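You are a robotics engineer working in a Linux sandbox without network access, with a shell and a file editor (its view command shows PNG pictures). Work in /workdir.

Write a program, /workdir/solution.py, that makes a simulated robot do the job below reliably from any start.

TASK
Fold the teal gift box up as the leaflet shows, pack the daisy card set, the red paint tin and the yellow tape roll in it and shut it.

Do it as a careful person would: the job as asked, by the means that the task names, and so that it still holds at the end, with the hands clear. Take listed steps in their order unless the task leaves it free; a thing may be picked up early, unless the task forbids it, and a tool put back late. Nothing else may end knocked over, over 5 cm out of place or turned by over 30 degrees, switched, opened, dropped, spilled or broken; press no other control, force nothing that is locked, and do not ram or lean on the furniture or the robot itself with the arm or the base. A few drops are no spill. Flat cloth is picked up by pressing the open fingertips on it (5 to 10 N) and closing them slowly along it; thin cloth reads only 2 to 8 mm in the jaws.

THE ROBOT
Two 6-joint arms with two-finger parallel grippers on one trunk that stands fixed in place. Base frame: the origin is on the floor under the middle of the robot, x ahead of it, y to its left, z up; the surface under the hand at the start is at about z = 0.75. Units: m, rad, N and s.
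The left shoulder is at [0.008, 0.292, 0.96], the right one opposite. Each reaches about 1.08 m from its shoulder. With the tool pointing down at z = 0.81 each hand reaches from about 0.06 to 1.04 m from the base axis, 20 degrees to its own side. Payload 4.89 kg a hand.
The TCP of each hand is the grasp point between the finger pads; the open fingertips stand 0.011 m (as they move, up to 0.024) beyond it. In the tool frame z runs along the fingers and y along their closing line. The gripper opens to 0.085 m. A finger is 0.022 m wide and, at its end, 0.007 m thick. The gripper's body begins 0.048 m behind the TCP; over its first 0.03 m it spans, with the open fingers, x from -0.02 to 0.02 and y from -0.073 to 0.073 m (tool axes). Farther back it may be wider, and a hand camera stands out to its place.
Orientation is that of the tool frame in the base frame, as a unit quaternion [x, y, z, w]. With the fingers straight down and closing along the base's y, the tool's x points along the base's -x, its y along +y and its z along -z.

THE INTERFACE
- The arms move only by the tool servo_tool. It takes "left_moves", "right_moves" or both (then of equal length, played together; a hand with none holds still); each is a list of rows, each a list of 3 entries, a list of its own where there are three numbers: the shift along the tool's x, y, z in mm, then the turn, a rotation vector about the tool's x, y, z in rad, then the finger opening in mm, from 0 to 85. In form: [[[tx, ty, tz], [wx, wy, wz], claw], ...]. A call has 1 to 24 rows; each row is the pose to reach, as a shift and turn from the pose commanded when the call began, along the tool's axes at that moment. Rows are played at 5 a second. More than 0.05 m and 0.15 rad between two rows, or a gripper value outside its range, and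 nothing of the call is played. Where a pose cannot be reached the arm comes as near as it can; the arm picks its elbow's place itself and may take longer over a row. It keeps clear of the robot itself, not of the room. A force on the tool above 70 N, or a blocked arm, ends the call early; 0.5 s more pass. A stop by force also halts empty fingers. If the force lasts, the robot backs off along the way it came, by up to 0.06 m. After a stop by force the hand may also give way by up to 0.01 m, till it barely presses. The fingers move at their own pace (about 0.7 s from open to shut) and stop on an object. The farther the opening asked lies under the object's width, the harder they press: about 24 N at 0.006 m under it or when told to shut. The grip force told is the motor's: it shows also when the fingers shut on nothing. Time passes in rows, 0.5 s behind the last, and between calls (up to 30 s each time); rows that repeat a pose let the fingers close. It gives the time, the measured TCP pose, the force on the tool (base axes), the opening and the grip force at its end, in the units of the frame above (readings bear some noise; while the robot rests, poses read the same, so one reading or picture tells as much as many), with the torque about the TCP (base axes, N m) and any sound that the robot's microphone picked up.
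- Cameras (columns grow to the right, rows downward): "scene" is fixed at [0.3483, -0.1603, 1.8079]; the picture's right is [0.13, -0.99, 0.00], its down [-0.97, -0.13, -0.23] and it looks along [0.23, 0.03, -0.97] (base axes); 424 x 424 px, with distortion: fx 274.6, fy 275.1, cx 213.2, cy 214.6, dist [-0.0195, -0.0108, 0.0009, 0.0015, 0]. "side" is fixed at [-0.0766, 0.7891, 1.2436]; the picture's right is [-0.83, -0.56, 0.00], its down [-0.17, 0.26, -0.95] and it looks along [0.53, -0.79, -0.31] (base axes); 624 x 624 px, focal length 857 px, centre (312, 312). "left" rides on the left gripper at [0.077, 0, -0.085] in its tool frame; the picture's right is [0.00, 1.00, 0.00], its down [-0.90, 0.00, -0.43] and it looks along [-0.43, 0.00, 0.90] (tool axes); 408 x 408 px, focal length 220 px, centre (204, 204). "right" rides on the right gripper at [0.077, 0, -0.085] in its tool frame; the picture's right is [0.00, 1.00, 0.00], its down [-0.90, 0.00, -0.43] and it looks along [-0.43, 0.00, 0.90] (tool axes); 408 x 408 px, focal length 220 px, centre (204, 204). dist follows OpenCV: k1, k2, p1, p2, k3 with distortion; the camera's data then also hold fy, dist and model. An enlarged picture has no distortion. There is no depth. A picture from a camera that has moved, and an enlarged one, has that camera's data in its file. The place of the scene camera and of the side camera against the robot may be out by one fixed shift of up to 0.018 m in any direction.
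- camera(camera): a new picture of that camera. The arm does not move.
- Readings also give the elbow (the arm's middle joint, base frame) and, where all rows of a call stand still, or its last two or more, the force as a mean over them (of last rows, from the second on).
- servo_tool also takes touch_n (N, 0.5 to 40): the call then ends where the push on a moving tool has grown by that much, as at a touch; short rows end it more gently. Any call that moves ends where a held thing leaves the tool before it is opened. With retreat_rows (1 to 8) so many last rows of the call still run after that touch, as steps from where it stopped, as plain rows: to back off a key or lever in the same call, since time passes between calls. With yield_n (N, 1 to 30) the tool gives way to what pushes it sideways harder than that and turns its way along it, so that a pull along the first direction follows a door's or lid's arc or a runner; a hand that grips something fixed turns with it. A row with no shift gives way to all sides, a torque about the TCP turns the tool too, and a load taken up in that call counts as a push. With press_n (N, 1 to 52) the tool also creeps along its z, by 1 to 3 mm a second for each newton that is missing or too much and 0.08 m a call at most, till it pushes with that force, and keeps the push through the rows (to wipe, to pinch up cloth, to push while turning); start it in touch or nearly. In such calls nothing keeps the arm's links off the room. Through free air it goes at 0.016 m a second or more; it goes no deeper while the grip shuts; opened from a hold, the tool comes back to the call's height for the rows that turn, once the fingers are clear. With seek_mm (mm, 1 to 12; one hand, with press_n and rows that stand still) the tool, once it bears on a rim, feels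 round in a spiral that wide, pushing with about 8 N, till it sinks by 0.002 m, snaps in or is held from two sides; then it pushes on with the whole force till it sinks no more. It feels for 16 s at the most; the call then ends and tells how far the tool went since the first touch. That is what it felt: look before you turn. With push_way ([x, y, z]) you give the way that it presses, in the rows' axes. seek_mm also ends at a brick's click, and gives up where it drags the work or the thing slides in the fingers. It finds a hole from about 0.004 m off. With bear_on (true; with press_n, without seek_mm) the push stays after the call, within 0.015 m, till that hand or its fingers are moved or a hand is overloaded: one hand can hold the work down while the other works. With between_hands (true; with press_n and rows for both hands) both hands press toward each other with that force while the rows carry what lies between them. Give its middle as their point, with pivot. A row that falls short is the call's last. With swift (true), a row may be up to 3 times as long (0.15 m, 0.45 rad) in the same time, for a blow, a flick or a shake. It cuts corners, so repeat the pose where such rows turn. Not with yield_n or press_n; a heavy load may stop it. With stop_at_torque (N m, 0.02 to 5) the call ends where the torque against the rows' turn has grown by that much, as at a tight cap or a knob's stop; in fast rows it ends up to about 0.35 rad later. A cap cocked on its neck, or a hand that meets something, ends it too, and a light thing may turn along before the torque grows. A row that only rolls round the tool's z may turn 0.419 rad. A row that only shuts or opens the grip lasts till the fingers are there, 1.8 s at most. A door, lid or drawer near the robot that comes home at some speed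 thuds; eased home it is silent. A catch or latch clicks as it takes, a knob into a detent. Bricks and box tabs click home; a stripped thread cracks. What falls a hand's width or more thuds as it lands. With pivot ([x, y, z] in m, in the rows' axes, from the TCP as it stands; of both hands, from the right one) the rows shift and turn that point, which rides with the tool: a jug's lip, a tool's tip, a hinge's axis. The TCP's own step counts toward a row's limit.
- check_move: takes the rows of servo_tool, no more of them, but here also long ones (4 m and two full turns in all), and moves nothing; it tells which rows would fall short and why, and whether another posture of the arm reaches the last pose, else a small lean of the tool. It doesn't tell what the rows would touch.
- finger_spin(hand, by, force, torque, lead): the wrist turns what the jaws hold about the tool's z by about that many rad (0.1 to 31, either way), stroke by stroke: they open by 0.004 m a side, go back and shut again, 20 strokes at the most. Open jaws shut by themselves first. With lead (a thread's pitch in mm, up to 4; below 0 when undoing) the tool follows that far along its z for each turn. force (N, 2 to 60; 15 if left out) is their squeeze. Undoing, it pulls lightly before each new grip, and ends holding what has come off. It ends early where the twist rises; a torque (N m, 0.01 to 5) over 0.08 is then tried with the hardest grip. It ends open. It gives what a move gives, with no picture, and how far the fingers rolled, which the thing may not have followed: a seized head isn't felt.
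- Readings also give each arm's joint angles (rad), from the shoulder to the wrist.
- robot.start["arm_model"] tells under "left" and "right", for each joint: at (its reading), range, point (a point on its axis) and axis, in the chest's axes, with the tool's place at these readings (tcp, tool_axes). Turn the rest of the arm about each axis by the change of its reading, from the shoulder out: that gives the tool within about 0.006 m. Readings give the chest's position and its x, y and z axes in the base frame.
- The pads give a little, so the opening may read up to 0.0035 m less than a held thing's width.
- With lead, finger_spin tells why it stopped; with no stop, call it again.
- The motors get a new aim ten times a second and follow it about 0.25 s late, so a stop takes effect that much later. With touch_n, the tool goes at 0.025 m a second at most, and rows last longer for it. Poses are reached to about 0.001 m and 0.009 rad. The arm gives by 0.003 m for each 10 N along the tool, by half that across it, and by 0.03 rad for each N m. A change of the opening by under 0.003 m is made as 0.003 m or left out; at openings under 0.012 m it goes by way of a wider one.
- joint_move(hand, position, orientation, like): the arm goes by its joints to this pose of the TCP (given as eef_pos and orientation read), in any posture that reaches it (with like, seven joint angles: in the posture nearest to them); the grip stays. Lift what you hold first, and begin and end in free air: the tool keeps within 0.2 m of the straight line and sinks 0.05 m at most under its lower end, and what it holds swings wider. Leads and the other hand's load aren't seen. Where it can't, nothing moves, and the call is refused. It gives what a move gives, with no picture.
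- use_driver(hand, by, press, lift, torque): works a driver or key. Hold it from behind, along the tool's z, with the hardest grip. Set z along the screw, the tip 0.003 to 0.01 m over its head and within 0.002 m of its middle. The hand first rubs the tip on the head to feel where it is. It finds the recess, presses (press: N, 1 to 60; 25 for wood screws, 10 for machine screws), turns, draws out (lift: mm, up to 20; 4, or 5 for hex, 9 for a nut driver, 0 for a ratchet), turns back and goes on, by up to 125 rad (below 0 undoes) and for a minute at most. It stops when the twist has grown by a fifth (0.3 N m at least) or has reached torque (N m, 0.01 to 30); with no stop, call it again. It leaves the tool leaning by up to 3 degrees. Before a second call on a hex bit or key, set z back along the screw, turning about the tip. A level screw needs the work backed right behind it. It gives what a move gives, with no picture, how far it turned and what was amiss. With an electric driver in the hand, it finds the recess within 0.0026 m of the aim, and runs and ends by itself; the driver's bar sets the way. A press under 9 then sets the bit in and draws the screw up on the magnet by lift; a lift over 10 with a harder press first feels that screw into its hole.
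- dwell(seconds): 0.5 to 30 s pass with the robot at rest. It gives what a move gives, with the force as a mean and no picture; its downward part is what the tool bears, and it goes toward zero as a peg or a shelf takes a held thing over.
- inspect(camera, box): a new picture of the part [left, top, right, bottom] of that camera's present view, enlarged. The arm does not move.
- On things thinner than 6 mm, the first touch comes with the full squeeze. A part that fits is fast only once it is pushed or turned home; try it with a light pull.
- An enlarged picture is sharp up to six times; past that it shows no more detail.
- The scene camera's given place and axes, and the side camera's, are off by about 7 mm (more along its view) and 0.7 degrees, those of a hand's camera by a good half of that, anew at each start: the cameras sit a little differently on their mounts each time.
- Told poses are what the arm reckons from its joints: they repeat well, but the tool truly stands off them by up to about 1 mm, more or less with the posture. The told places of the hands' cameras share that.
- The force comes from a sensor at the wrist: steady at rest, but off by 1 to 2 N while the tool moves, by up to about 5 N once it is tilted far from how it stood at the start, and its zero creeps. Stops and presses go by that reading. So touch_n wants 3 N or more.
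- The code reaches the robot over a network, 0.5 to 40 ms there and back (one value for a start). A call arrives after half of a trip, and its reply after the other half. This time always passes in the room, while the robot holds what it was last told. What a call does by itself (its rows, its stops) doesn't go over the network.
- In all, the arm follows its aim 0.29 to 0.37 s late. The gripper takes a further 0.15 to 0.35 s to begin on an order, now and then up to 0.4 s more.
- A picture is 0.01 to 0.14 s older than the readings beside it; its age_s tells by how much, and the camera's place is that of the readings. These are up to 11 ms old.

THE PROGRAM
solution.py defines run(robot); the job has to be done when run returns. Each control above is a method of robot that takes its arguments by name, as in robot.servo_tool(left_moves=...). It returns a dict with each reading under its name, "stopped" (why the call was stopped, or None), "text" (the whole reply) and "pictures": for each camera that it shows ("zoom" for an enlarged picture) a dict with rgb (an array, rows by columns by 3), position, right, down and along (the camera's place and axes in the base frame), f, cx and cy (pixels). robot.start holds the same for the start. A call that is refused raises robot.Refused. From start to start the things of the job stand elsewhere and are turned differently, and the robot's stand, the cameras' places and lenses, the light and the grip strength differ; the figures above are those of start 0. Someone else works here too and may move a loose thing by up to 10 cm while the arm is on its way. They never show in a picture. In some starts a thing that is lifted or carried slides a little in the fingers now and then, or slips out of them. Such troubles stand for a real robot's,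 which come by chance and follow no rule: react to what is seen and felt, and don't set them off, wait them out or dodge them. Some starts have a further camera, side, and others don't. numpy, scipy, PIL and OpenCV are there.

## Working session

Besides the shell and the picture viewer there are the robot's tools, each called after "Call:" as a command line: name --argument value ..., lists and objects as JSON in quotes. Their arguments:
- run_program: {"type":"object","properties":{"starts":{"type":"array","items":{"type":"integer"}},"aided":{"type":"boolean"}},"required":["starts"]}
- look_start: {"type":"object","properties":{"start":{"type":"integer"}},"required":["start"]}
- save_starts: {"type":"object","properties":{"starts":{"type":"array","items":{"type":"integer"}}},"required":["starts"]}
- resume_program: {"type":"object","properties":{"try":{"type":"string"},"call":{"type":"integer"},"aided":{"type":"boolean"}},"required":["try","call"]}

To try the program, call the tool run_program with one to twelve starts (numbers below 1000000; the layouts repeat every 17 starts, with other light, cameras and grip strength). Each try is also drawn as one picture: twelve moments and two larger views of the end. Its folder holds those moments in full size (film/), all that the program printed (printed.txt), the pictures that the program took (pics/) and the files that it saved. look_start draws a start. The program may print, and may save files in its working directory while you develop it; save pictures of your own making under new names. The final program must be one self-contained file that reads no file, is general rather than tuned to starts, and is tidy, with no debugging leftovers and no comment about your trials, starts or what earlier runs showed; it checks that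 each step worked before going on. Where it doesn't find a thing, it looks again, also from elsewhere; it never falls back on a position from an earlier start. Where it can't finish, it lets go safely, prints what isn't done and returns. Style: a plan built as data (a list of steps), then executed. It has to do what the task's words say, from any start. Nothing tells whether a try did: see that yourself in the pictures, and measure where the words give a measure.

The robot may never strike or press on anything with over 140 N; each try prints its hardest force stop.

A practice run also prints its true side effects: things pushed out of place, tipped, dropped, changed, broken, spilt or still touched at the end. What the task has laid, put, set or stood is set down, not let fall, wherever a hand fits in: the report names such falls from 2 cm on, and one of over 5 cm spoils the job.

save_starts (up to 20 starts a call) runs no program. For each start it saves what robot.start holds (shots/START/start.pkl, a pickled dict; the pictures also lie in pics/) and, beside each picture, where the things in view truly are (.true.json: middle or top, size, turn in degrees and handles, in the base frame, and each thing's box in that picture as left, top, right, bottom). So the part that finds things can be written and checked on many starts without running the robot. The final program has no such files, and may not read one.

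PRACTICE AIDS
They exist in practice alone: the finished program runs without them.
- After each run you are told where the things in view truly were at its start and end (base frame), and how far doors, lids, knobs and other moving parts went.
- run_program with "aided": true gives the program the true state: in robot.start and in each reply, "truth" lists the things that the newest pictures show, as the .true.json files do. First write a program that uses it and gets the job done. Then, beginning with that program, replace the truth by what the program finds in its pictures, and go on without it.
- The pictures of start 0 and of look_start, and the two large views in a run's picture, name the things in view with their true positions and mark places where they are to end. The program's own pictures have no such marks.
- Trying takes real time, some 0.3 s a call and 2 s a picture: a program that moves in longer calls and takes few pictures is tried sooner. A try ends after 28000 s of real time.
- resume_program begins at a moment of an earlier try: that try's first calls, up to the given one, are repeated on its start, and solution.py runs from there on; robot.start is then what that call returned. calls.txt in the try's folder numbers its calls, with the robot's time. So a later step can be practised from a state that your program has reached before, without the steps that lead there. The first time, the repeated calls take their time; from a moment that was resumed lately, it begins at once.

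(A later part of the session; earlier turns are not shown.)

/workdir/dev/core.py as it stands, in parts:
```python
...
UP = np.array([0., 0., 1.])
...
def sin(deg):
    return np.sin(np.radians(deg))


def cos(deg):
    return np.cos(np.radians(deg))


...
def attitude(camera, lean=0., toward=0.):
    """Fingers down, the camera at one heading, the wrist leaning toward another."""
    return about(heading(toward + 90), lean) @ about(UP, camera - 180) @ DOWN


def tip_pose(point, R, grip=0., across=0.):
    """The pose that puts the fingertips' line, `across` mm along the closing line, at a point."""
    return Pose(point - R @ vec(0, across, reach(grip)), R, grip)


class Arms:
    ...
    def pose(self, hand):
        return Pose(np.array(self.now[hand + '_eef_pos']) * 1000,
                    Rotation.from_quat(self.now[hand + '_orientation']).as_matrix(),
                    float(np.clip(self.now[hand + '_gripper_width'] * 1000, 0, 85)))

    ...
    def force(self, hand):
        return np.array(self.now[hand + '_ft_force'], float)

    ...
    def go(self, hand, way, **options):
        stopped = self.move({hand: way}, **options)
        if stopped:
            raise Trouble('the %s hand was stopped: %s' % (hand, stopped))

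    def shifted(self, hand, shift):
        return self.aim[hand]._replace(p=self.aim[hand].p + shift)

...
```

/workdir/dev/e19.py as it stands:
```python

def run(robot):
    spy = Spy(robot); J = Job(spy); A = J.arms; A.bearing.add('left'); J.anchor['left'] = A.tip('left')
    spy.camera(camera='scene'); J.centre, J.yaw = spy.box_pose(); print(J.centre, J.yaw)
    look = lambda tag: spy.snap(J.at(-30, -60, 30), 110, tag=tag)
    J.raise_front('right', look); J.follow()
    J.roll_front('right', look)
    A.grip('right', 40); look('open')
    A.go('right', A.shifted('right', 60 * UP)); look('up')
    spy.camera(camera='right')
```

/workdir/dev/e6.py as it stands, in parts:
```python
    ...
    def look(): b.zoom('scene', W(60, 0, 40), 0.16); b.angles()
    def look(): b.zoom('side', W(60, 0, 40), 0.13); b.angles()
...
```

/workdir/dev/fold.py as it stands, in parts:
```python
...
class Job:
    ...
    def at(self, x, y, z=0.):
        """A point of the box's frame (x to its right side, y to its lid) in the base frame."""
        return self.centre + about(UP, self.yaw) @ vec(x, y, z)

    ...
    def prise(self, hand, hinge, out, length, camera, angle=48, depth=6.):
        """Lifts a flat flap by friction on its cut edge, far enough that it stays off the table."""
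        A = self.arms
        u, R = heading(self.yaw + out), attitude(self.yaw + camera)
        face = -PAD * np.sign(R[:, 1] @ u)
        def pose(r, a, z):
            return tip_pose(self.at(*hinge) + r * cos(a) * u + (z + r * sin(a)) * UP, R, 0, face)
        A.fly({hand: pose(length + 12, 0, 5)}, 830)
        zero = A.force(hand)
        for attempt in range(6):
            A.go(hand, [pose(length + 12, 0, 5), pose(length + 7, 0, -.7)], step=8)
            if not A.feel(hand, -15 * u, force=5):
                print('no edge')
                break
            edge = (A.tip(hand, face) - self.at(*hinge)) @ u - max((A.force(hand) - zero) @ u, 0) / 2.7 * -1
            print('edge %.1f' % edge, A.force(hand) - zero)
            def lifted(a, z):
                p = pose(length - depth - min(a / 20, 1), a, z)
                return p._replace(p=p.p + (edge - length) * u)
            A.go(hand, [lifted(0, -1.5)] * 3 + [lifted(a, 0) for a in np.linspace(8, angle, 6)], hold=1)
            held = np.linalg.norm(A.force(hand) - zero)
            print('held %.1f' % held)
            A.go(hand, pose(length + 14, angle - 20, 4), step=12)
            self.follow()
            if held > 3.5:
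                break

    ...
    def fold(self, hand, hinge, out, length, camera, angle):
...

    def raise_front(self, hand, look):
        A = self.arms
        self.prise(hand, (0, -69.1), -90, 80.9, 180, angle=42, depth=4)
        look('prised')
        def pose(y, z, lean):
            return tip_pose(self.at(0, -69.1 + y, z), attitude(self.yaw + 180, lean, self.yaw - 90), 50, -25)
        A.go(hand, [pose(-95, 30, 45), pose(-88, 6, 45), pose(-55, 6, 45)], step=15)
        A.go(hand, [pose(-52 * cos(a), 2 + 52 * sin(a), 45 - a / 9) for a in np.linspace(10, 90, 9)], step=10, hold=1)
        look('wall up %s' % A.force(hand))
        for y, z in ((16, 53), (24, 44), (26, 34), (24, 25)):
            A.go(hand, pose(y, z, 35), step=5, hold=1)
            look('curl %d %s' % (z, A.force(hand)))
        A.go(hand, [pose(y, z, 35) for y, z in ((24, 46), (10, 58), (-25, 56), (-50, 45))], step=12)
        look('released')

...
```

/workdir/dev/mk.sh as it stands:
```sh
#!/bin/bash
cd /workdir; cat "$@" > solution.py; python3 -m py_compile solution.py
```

Call:
resume_program --try "027_start9" --call 90 --aided true

```text
start 9: the program ran to its end; ended at 246 s after 39 calls; force stops 0; side effects: gift box is still touched; picture: runs/029_start9/film.png
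truly, at the start (base frame, m): teal gift box middle [0.614, -0.215, 0.751], turned -87.0 degrees; daisy card set middle [0.406, -0.076, 0.759], turned -8.0 degrees; teal gift box inside top [0.616, -0.215, 0.753], turned -87.0 degrees; red paint tin middle [0.681, 0.016, 0.76], turned 17.0 degrees; yellow tape roll middle [0.62, -0.418, 0.759], turned 82.0 degrees; teal gift box right front ear middle [0.531, -0.331, 0.751], turned to 0.0 degrees (shut 90.0, open 0.0); teal gift box right side middle [0.621, -0.326, 0.751], turned to 0.0 degrees (shut 90.0, open 0.0); teal gift box right back ear middle [0.708, -0.32, 0.751], turned to 0.0 degrees (shut 90.0, open 0.0); teal gift box front wall middle [0.526, -0.221, 0.751], turned to -0.0 degrees (shut 90.0, open 0.0); teal gift box wall top middle [0.504, -0.222, 0.751], turned to -0.0 degrees (shut 90.0, open 0.0); teal gift box inner wall middle [0.482, -0.223, 0.751], turned to 0.0 degrees (shut 90.0, open 0.0); teal gift box left side middle [0.607, -0.105, 0.751], turned to 0.0 degrees (shut 90.0, open 0.0); teal gift box left front ear middle [0.518, -0.111, 0.751], turned to 0.0 degrees (shut 90.0, open 0.0); leaflet middle [0.84, -0.6, 0.883], turned -101.0 degrees; teal gift box left back ear middle [0.695, -0.1, 0.751], turned to 0.0 degrees (shut 90.0, open 0.0); teal gift box back wall middle [0.702, -0.21, 0.751], turned to -0.0 degrees (shut 90.0, open 0.0)
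truly, at the end (base frame, m): teal gift box middle [0.556, 0.051, 0.751], turned -1.0 degrees; teal gift box inside top [0.556, 0.052, 0.753], turned -1.0 degrees; yellow tape roll middle [0.62, -0.418, 0.759], turned 82.0 degrees; teal gift box inner wall middle [0.555, -0.015, 0.802], turned to 1.5 degrees (shut 90.0, open 0.0); teal gift box back wall middle [0.558, 0.139, 0.751], turned to 0.0 degrees (shut 90.0, open 0.0); teal gift box wall top middle [0.555, -0.033, 0.788], turned to 76.3 degrees (shut 90.0, open 0.0); teal gift box front wall middle [0.555, -0.027, 0.769], turned to 63.9 degrees (shut 90.0, open 0.0); teal gift box right back ear middle [0.636, 0.115, 0.777], turned to 90.7 degrees (shut 90.0, open 0.0); teal gift box left back ear middle [0.478, 0.118, 0.778], turned to 87.6 degrees (shut 90.0, open 0.0); teal gift box right front ear middle [0.633, -0.012, 0.778], turned to 99.6 degrees (shut 90.0, open 0.0); teal gift box left front ear middle [0.477, -0.01, 0.778], turned to 98.8 degrees (shut 90.0, open 0.0); teal gift box right side middle [0.655, 0.049, 0.769], turned to 66.8 degrees (shut 90.0, open 0.0); teal gift box left side middle [0.457, 0.052, 0.769], turned to 65.9 degrees (shut 90.0, open 0.0); teal gift box lid middle [0.559, 0.222, 0.752], turned to -0.0 degrees (shut 90.0, open 0.0); teal gift box right lid wing middle [0.66, 0.223, 0.752], turned to 0.0 degrees (shut 90.0, open 0.0); teal gift box left lid wing middle [0.458, 0.226, 0.752], turned to 0.0 degrees (shut 90.0, open 0.0)
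truly, parts that move: teal gift box right front ear turns from 90 (shut) to 0 (open) degrees: 0 at the start, 0 to 170 on the way, 99.6 at the end; teal gift box right side turns from 90 (shut) to 0 (open) degrees: 0 at the start, 0 to 82.5 on the way, 66.8 at the end; teal gift box right back ear turns from 90 (shut) to 0 (open) degrees: 0 at the start, 0 to 90.7 on the way, 90.7 at the end; teal gift box front wall turns from 90 (shut) to 0 (open) degrees: -0 at the start, -0 to 116 on the way, 63.9 at the end; teal gift box wall top turns from 90 (shut) to 0 (open) degrees: -0 at the start, -1.3 to 135.2 on the way, 76.3 at the end; teal gift box inner wall turns from 90 (shut) to 0 (open) degrees: 0 at the start, -5 to 10.5 on the way, 1.5 at the end; teal gift box left side turns from 90 (shut) to 0 (open) degrees: 0 at the start, 0 to 73.8 on the way, 65.9 at the end; teal gift box left front ear turns from 90 (shut) to 0 (open) degrees: 0 at the start, 0 to 170 on the way, 98.8 at the end
[556.4  50.2 750. ] -1.0503703908733808
edge 83.1 [ 0.  -2.4 -0.7]
held 1.0
edge 83.3 [-1.7 -2.   1.7]
held 6.7
[12] prised: FW=10 LBE=88 LFE=89 LS=74 RBE=91 RFE=90 RS=82 box[0.556, 0.05, 0.751] -1.0 t0
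[15] wall up [ 0.3 -2.5 -1.3]: FW=88 IW=3 LBE=88 LFE=89 LS=74 RBE=91 RFE=90 RS=82 WT=4 box[0.556, 0.05, 0.751] -1.0 t0
[17] curl 53 [-1.5 -8.2 -1.1]: FW=102 IW=4 LBE=88 LFE=141 LS=71 RBE=91 RFE=150 RS=74 WT=8 box[0.556, 0.05, 0.751] -1.0 t0
[19] curl 44 [-2.6 -9.4  7.3]: FW=107 IW=7 LBE=88 LFE=154 LS=68 RBE=91 RFE=154 RS=68 WT=26 box[0.556, 0.051, 0.751] -1.0 t0
[21] curl 34 [ -2.4 -12.7   6.9]: FW=112 IW=6 LBE=88 LFE=156 LS=61 RBE=91 RFE=156 RS=61 WT=34 box[0.556, 0.051, 0.751] -1.0 t0
[23] curl 25 [ 1.1 -5.8  1.5]: FW=116 IW=5 LBE=88 LFE=156 LS=54 RBE=91 RFE=156 RS=54 WT=25 box[0.556, 0.051, 0.751] -1.0 t0
[25] released: FW=63 IW=2 LBE=88 LFE=89 LS=66 RBE=91 RFE=90 RS=67 WT=14 box[0.556, 0.051, 0.751] -1.0 t0
[28] level [-2.6 -4.5  9. ]: FW=109 IW=8 LBE=88 LFE=152 LS=64 RBE=91 RFE=153 RS=65 WT=50 box[0.556, 0.051, 0.751] -1.0 t0
[30] down [-2.1  5.4 12.9] 22.9: FW=110 IW=4 LBE=88 LFE=170 LS=62 RBE=91 RFE=170 RS=62 WT=114 box[0.556, 0.051, 0.751] -1.0 t0
[32] near [-5.5  8.6 25.1] 14.5: FW=101 LBE=88 LFE=168 LS=62 RBE=91 RFE=168 RS=62 WT=128 box[0.556, 0.051, 0.751] -1.0 t0
[34] pinched [-7.3  5.6 40.4] 13.3: FW=99 IW=-5 LBE=88 LFE=167 LS=62 RBE=91 RFE=168 RS=63 WT=135 box[0.556, 0.051, 0.751] -1.0 t0
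[36] open: FW=89 IW=3 LBE=88 LFE=159 LS=63 RBE=91 RFE=160 RS=64 WT=108 box[0.556, 0.051, 0.751] -1.0 t0
[38] up: FW=64 IW=2 LBE=88 LFE=99 LS=66 RBE=91 RFE=100 RS=67 WT=76 box[0.556, 0.051, 0.751] -1.0 t0
```

```bash
cd /workdir
python3 - <<'E'
s=open('dev/fold.py').read()
s=s.replace(""" @ u - max((A.force(hand) - zero) @ u, 0) / 2.7 * -1""",""" @ u - 1""")
a=s.index("    def raise_front(")
s=s[:a]+'''    def front_pose(self, y, z, lean, grip, across=0.):
        """A pose by its fingertips' place, inward from the front wall's crease and up from the table."""
        return tip_pose(self.at(0, -69.1 + y, z), attitude(self.yaw + 180, lean, self.yaw - 90), grip, across)

    def raise_front(self, hand, look):
        A = self.arms
        self.prise(hand, (0, -69.1), -90, 80.9, 180, angle=42, depth=4.5)
        look('prised')
        outer = lambda y, z, lean, grip=50: self.front_pose(y, z, lean, grip, -grip / 2)
        def pinched(wall, inner, grip=0):
            return self.front_pose(-45.5 * cos(wall) - 5 * cos(inner), 1.5 + 45.5 * sin(wall) + 5 * sin(inner), 90 - inner, grip)
        A.go(hand, [outer(-95, 30, 45), outer(-88, 5, 45), outer(-55, 6, 45)], step=15)
        A.go(hand, [outer(-51 * cos(a), 1.5 + 51 * sin(a), min(45, 90 - a)) for a in np.linspace(10, 80, 8)], step=10, hold=1)
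        look('wall up %s' % A.force(hand))
        A.go(hand, [pinched(80, 80, 14), pinched(80, 80)], step=5, hold=5)
        look('pinch %s %.1f' % (A.force(hand), A.pose(hand).grip))
        A.go(hand, [pinched(a, 102 - a / 3.7) for a in np.linspace(80, 0, 11)], step=8, hold=2)
        look('creased %s %.1f' % (A.force(hand), A.pose(hand).grip))
        A.go(hand, [pinched(a, 100 + a / 4) for a in np.linspace(0, 48, 5)] + [pinched(40, 90)], step=10)
        A.go(hand, pinched(40, 90, 36), hold=3)
        A.go(hand, A.shifted(hand, 45 * UP), step=15)
        look('released')

    def roll_front(self, hand, look):
        A = self.arms
        def inner(y, z, lean, grip=None):
            grip = grip or (y + 2) / cos(lean)
            return self.front_pose(y, z, lean, grip, grip / 2)
        A.go(hand, [inner(-75, 90, 20, 40), inner(-68, 44, 32, 40)], step=20)
        A.go(hand, [inner(y, z, 32, 40) for y, z in ((-42, 46), (-15, 57), (9, 57), (17, 52))] + [inner(20, 46, 30)], step=8, hold=1)
        look('level %s' % A.force(hand))
        A.go(hand, [inner(24, 37, 26), inner(24, 29, 20)], step=3, hold=1)
        look('slope %s %.1f' % (A.force(hand), A.pose(hand).grip))
        A.go(hand, [inner(21, 21, 14), inner(17, 15, 8)], step=3, hold=1)
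        look('down %s %.1f' % (A.force(hand), A.pose(hand).grip))
        A.go(hand, [inner(13, 12, 4), inner(10.5, 10, 0)], step=2, hold=2)
        look('near %s %.1f' % (A.force(hand), A.pose(hand).grip))
        A.go(hand, [inner(7.5, 9, 0), inner(7.5, 6, 0)], step=2, hold=4)
        look('pinched %s %.1f' % (A.force(hand), A.pose(hand).grip))
'''
open('dev/fold.py','w').write(s)
E
dev/mk.sh dev/core.py dev/dbg.py dev/fold.py dev/e19.py
```

```text
(no output)
```

Call:
resume_program --try "027_start9" --call 90 --aided true

```text
start 9: the program ran to its end; ended at 254 s after 39 calls; force stops 0; side effects: gift box is still touched; picture: runs/030_start9/film.png
truly, at the start (base frame, m): teal gift box middle [0.614, -0.215, 0.751], turned -87.0 degrees; daisy card set middle [0.406, -0.076, 0.759], turned -8.0 degrees; teal gift box inside top [0.616, -0.215, 0.753], turned -87.0 degrees; red paint tin middle [0.681, 0.016, 0.76], turned 17.0 degrees; yellow tape roll middle [0.62, -0.418, 0.759], turned 82.0 degrees; teal gift box right front ear middle [0.531, -0.331, 0.751], turned to 0.0 degrees (shut 90.0, open 0.0); teal gift box right side middle [0.621, -0.326, 0.751], turned to 0.0 degrees (shut 90.0, open 0.0); teal gift box right back ear middle [0.708, -0.32, 0.751], turned to 0.0 degrees (shut 90.0, open 0.0); teal gift box front wall middle [0.526, -0.221, 0.751], turned to -0.0 degrees (shut 90.0, open 0.0); teal gift box wall top middle [0.504, -0.222, 0.751], turned to -0.0 degrees (shut 90.0, open 0.0); teal gift box inner wall middle [0.482, -0.223, 0.751], turned to 0.0 degrees (shut 90.0, open 0.0); teal gift box left side middle [0.607, -0.105, 0.751], turned to 0.0 degrees (shut 90.0, open 0.0); teal gift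 box left front ear middle [0.518, -0.111, 0.751], turned to 0.0 degrees (shut 90.0, open 0.0); leaflet middle [0.84, -0.6, 0.883], turned -101.0 degrees; teal gift box left back ear middle [0.695, -0.1, 0.751], turned to 0.0 degrees (shut 90.0, open 0.0); teal gift box back wall middle [0.702, -0.21, 0.751], turned to -0.0 degrees (shut 90.0, open 0.0)
truly, at the end (base frame, m): teal gift box middle [0.556, 0.05, 0.751], turned -1.0 degrees; teal gift box inside top [0.556, 0.052, 0.753], turned -1.0 degrees; yellow tape roll middle [0.62, -0.418, 0.759], turned 82.0 degrees; teal gift box inner wall middle [0.555, -0.033, 0.802], turned to 65.7 degrees (shut 90.0, open 0.0); teal gift box back wall middle [0.558, 0.138, 0.752], turned to 0.0 degrees (shut 90.0, open 0.0); teal gift box wall top middle [0.555, -0.044, 0.784], turned to 13.7 degrees (shut 90.0, open 0.0); teal gift box right back ear middle [0.629, 0.115, 0.772], turned to 90.7 degrees (shut 90.0, open 0.0); teal gift box left back ear middle [0.486, 0.118, 0.772], turned to 87.6 degrees (shut 90.0, open 0.0); teal gift box front wall middle [0.555, -0.031, 0.766], turned to 51.3 degrees (shut 90.0, open 0.0); teal gift box left front ear middle [0.485, -0.015, 0.773], turned to 87.4 degrees (shut 90.0, open 0.0); teal gift box right front ear middle [0.625, -0.018, 0.773], turned to 87.5 degrees (shut 90.0, open 0.0); teal gift box right side middle [0.65, 0.049, 0.771], turned to 84.3 degrees (shut 90.0, open 0.0); teal gift box left side middle [0.463, 0.052, 0.771], turned to 84.2 degrees (shut 90.0, open 0.0); teal gift box lid middle [0.559, 0.221, 0.752], turned to -0.0 degrees (shut 90.0, open 0.0); teal gift box right lid wing middle [0.66, 0.222, 0.752], turned to 0.0 degrees (shut 90.0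, open 0.0); teal gift box left lid wing middle [0.458, 0.226, 0.752], turned to 0.0 degrees (shut 90.0, open 0.0)
truly, parts that move: teal gift box right front ear turns from 90 (shut) to 0 (open) degrees: 0 at the start, 0 to 99.6 on the way, 87.5 at the end; teal gift box right side turns from 90 (shut) to 0 (open) degrees: 0 at the start, 0 to 84.3 on the way, 84.3 at the end; teal gift box right back ear turns from 90 (shut) to 0 (open) degrees: 0 at the start, 0 to 90.7 on the way, 90.7 at the end; teal gift box front wall turns from 90 (shut) to 0 (open) degrees: -0 at the start, -0 to 91.6 on the way, 51.3 at the end; teal gift box wall top turns from 90 (shut) to 0 (open) degrees: -0 at the start, -0 to 32 on the way, 13.7 at the end; teal gift box inner wall turns from 90 (shut) to 0 (open) degrees: 0 at the start, -2.6 to 115.8 on the way, 65.7 at the end; teal gift box left side turns from 90 (shut) to 0 (open) degrees: 0 at the start, 0 to 84.2 on the way, 84.2 at the end; teal gift box left front ear turns from 90 (shut) to 0 (open) degrees: 0 at the start, 0 to 93.4 on the way, 87.4 at the end
[556.4  50.2 750. ] -1.0503703908733808
edge 81.2 [ 0.  -2.4 -0.7]
held 1.2
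edge 85.6 [-0.5  1.   0.9]
held 3.5
[12] prised: FW=9 LBE=88 LFE=89 LS=74 RBE=91 RFE=90 RS=82 WT=6 box[0.556, 0.05, 0.751] -1.0 t0
[15] wall up [ 0.2 -2.9 -0.3]: FW=77 IW=3 LBE=88 LFE=89 LS=74 RBE=91 RFE=90 RS=82 WT=11 box[0.556, 0.05, 0.751] -1.0 t0
[17] pinch [-2.7 -3.4  3.3] 2.9: FW=78 IW=-3 LBE=88 LFE=89 LS=74 RBE=91 RFE=90 RS=82 WT=5 box[0.556, 0.05, 0.751] -1.0 t0
[19] creased [-2.8  2.2  8.7] 2.9: IW=88 LBE=88 LFE=89 LS=74 RBE=91 RFE=90 RS=82 WT=14 box[0.556, 0.05, 0.751] -1.0 t0
[23] released: FW=24 IW=44 LBE=88 LFE=89 LS=74 RBE=91 RFE=90 RS=82 WT=8 box[0.556, 0.05, 0.751] -1.0 t0
[26] level [-0.5 -3.2  2.5]: FW=89 IW=73 LBE=88 LFE=91 LS=74 RBE=91 RFE=90 RS=82 WT=16 box[0.556, 0.05, 0.751] -1.0 t0
[28] slope [-5.4 -0.8 24.5] 30.7: FW=92 IW=88 LBE=88 LFE=93 LS=75 RBE=91 RFE=100 RS=82 WT=15 box[0.556, 0.05, 0.751] -1.0 t0
[30] down [-11.4  -1.9  46.3] 21.5: FW=91 IW=100 LBE=88 LFE=92 LS=78 RBE=91 RFE=95 RS=82 WT=18 box[0.556, 0.05, 0.751] -1.0 t0
[32] near [-10.8   0.8  51.1] 18.3: FW=90 IW=112 LBE=88 LFE=91 LS=81 RBE=91 RFE=91 RS=82 WT=21 box[0.556, 0.05, 0.751] -1.0 t0
[34] pinched [-9.  -0.8 50.9] 15.9: FW=89 IW=116 LBE=88 LFE=89 LS=83 RBE=91 RFE=89 RS=84 WT=32 box[0.556, 0.05, 0.751] -1.0 t0
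[36] open: FW=82 IW=102 LBE=88 LFE=88 LS=84 RBE=91 RFE=88 RS=84 WT=22 box[0.556, 0.05, 0.751] -1.0 t0
[38] up: FW=51 IW=66 LBE=88 LFE=87 LS=84 RBE=91 RFE=88 RS=84 WT=14 box[0.556, 0.05, 0.751] -1.0 t0
```

```bash
cd /workdir; ls dev runs | head -100
```

```text
dev:
core.py
dbg.py
e1.py
e10.py
e11.py
e12.py
e13.py
e14.py
e15.py
e16.py
e17.py
e18.py
e19.py
e2.py
e3.py
e4.py
e5.py
e6.py
e7.py
e8.py
e9.py
est.pkl
fold.py
geo.py
lib.py
mk.sh
mont.py
rect.py

runs:
002_start9
003_start9
004_start9
005_start9
006_start9
007_start9
008_start9
009_start9
010_start9
011_start9
012_start9
013_start9
014_start9
015_start9
016_start9
017_start9
018_start9
019_start9
020_start9
021_start9
022_start9
023_start9
024_start9
025_start9
026_start9
027_start9
028_start9
029_start9
030_start9
```

```bash
cd /workdir; cat dev/core.py dev/dbg.py
```

```text
import re
import numpy as np
import cv2
from collections import namedtuple
from scipy.spatial.transform import Rotation

HANDS = ('left', 'right')
UP = np.array([0., 0., 1.])
DOWN = np.diag([-1., 1., -1.])
CARD = 3.0
PAD = 4.5
STIFFNESS = 1.85
Pose = namedtuple('Pose', 'p R grip')


class Trouble(Exception):
    pass


def vec(*v):
    return np.array(v, float)


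def sin(deg):
    return np.sin(np.radians(deg))


def cos(deg):
    return np.cos(np.radians(deg))


def about(axis, deg):
    return Rotation.from_rotvec(np.asarray(axis, float) * np.radians(deg)).as_matrix()


def heading(deg):
    return vec(cos(deg), sin(deg), 0)


def wrap(deg, period=360.):
    return (deg + period / 2) % period - period / 2


def reach(grip):
    """How far the fingertips stand beyond the TCP at this opening."""
    return np.sqrt(57.15 ** 2 - (grip / 2 - 6.2) ** 2) - 32.9


def attitude(camera, lean=0., toward=0.):
    """Fingers down, the camera at one heading, the wrist leaning toward another."""
    return about(heading(toward + 90), lean) @ about(UP, camera - 180) @ DOWN


def tip_pose(point, R, grip=0., across=0.):
    """The pose that puts the fingertips' line, `across` mm along the closing line, at a point."""
    return Pose(point - R @ vec(0, across, reach(grip)), R, grip)


class Arms:
    def __init__(self, robot):
        self.robot = robot
        self.now = robot.start
        self.aim = {h: self.pose(h) for h in HANDS}
        self.bearing = set()

    def pose(self, hand):
        return Pose(np.array(self.now[hand + '_eef_pos']) * 1000,
                    Rotation.from_quat(self.now[hand + '_orientation']).as_matrix(),
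                    float(np.clip(self.now[hand + '_gripper_width'] * 1000, 0, 85)))

    def tip(self, hand, across=0.):
        p, R, grip = self.pose(hand)
        return p + R @ vec(0, across, reach(grip))

    def force(self, hand):
        return np.array(self.now[hand + '_ft_force'], float)

    def play(self, paths, carrying=False, **options):
        first = 0
        while first < max(map(len, paths.values())):
            rows = {}
            for hand, path in paths.items():
                p0, R0, _ = self.aim[hand]
                rows[hand + '_moves'] = [[(R0.T @ (p - p0)).tolist(), Rotation.from_matrix(R0.T @ R).as_rotvec().tolist(), float(grip)]
                                         for p, R, grip in path[first:first + 24]]
            self.now = self.robot.servo_tool(**rows, **options)
            stopped = self.now['stopped']
            row = re.search(r'row (\d+)', stopped or '')
            played = int(row.group(1)) if row else 24
            for hand, path in paths.items():
                last = path[first:first + played][-1]
                exact = not (stopped or 'press_n' in options)
                self.aim[hand] = last if exact else self.pose(hand)._replace(grip=last.grip)
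            if stopped and (carrying or 'left the tool' not in stopped):
                return stopped
            first += max(1, played - 1) if stopped else played
        return None

    def move(self, ways, step=30., turn=7., hold=0, **options):
        """Takes each hand through its poses in straight rows; returns why it stopped, if it did."""
        ways = {h: [w] if isinstance(w, Pose) else list(w) for h, w in ways.items()}
        at = {h: self.aim[h] for h in ways}
        paths = {h: [] for h in ways}
        for i in range(max(map(len, ways.values()))):
            to = {h: w[min(i, len(w) - 1)] for h, w in ways.items()}
            spin = {h: Rotation.from_matrix(at[h].R.T @ to[h].R).as_rotvec() for h in ways}
            count = int(np.ceil(max(max(np.linalg.norm(to[h].p - at[h].p) / step,
                                        np.degrees(np.linalg.norm(spin[h])) / turn, 1) for h in ways) - 1e-6))
            for h in ways:
                for f in np.arange(1, count + 1) / count:
                    paths[h].append(Pose(at[h].p + f * (to[h].p - at[h].p),
                                         at[h].R @ Rotation.from_rotvec(f * spin[h]).as_matrix(),
                                         at[h].grip + f * (to[h].grip - at[h].grip)))
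            at = to
        return self.play({h: path + [path[-1]] * hold for h, path in paths.items()}, **options)

    def go(self, hand, way, **options):
        stopped = self.move({hand: way}, **options)
        if stopped:
            raise Trouble('the %s hand was stopped: %s' % (hand, stopped))

    def shifted(self, hand, shift):
        return self.aim[hand]._replace(p=self.aim[hand].p + shift)

    def grip(self, hand, opening):
        self.go(hand, self.aim[hand]._replace(grip=opening), hold=4)

    def feel(self, hand, shift, force=3.5, step=2.):
        """Moves by the shift until something is touched; tells whether it was."""
        return bool(self.move({hand: self.shifted(hand, shift)}, step=step, touch_n=force))

    def bear(self, hand, force):
        """Leaves the hand pressing straight down, with no drag to any side."""
        self.bearing.add(hand)
        zero, shift = self.force(hand), vec(0, 0, 0)
        for _ in range(2):
            way = self.aim[hand].R.T @ -UP
            self.move({hand: self.shifted(hand, shift)}, hold=4, press_n=force, bear_on=True, push_way=way.tolist())
            shift = (self.force(hand) - zero) * vec(1, 1, 0) / STIFFNESS

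    def settle(self, hand):
        """In free air the commanded pose is the measured one."""
        self.go(hand, self.aim[hand], hold=1)
        self.aim[hand] = self.pose(hand)._replace(grip=self.aim[hand].grip)

    def ease(self, hand):
        if hand in self.bearing:
            self.bearing.remove(hand)
            self.go(hand, self.shifted(hand, 40 * UP), step=10)
            self.settle(hand)

    def fly(self, goals, height):
        """Up to a height of the fingertips, across while the wrist turns the way its joints allow, and down."""
        ways = {}
        for hand, goal in goals.items():
            self.ease(hand)
            ends = []
            for p, R, grip in (self.aim[hand], goal):
                tilt = np.cross(-UP, R[:, 2])
                tilt *= np.arccos(np.clip(-R[2, 2], -1, 1)) / max(np.linalg.norm(tilt), 1e-9)
                x = Rotation.from_rotvec(-tilt).apply(R[:, 0])
                shoulder = p - vec(60, 420 if hand == 'left' else -420, 0)
                middle = 180 + np.degrees(np.arctan2(shoulder[1], shoulder[0])) + (15 if hand == 'left' else -15)
                camera = middle + wrap(np.degrees(np.arctan2(x[1], x[0])) - middle)
                tip = p + R[:, 2] * reach(0)
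                ends.append(np.r_[tip[:2], max(tip[2], height), tilt, camera])
            way = []
            for f in (0, 1 / 3, 2 / 3, 1):
                e = ends[0] + f * (ends[1] - ends[0])
                R = Rotation.from_rotvec(e[3:6]).as_matrix() @ attitude(e[6])
                way.append(Pose(e[:3] - R[:, 2] * reach(0), R, goal.grip if f else self.aim[hand].grip))
            ways[hand] = way + [goal]
        stopped = self.move(ways, step=40, turn=8)
        if stopped:
            raise Trouble('a hand was stopped on its way: %s' % stopped)

np.set_printoptions(precision=1, suppress=True, linewidth=160)
import pickle
class Spy:
    """counts calls, logs rows, prints sounds"""
    def __init__(s, robot):
        s.r = robot; s.start = robot.start; s.Refused = robot.Refused; s.n = 0; s.truth = robot.start.get('truth', []); s.cams = {}
        s.log = open('log.txt', 'w')
    def __getattr__(s, name):
        f = getattr(s.r, name)
        def call(**kw):
            r = f(**kw); s.n += 1
            if r.get('pictures') and 'truth' in r: s.truth = r['truth']
            if name == 'camera': s.cams[kw['camera']] = r['pictures'][kw['camera']]
            extra = [l for l in r['text'].split('\n') if not l.startswith(('t:', 'left_', 'right_', 'chest', 'left joints', 'right joints')) and 'as much as was asked' not in l and 'times; it has' not in l and l.strip()]
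            if extra and name == 'servo_tool': print(f'   [{s.n}] TEXT', ' / '.join(extra)[:200])
            if 'left_eef_pos' in r:
                s.log.write(f"{s.n} {name} t={r['t']} " + ' | '.join(f"{np.array(r[h+'_eef_pos'])*1000} F{np.array(r[h+'_ft_force'])} w{r[h+'_gripper_width']*1000:.1f} q{list(r[h+'_joint angles'])}" for h in HANDS) + '\n'); s.log.flush()
            return r
        return call
    def snap(s, centre, radius=150, cam='side', tag=''):
        if cam not in s.cams: s.camera(camera=cam)
        p = s.cams[cam]
        d = np.array(centre) / 1000 - p['position']; z = d @ p['along']
        u, v = p['cx'] + p['f'] * (d @ p['right']) / z, p['cy'] + p['f'] * (d @ p['down']) / z
        N = p['rgb'].shape[0]; k = min(p['f'] * radius / 1000 / z, N / 2)
        u, v = np.clip([u, v], k, N - k)
        s.inspect(camera=cam, box=[int(u - k), int(v - k), int(u + k), int(v + k)])
        o = []
        for t in s.truth:
            if 'now' in t and abs(t['now']) > 0.6: o.append(''.join(w[0] for w in t['name'].split()[3:]).upper() + f"={t['now']:.0f}")
            if t['name'] == 'teal gift box': o.append(f"box{t['centre']} {t['yaw']} t{t['tilt']}")
        print(f'[{s.n}] {tag}:', ' '.join(sorted(o)))
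    def thing(s, name):
        return next(t for t in s.truth if t['name'] == name)
    def box_pose(s):
        M = {'back wall': (0, 69.1), 'front wall': (0, -69.1), 'left side': (-91.4, 0), 'right side': (91.4, 0)}
        A, B = [(0, 0)], [s.thing('teal gift box')['centre'][:2]]
        for t in s.truth:
            n = t['name'].replace('teal gift box ', '')
            if n in M: A.append(M[n]); B.append(t['pivot'][:2])
        A, B = np.array(A, float), np.array(B) * 1000
        a0, b0 = A.mean(0), B.mean(0); H = (A - a0).T @ (B - b0)
        a = np.degrees(np.arctan2(H[0, 1] - H[1, 0], H[0, 0] + H[1, 1])) if len(A) > 2 else s.thing('teal gift box')['yaw']
        c = b0 - about(UP, a)[:2, :2] @ a0
        return vec(c[0], c[1], 750), a
```

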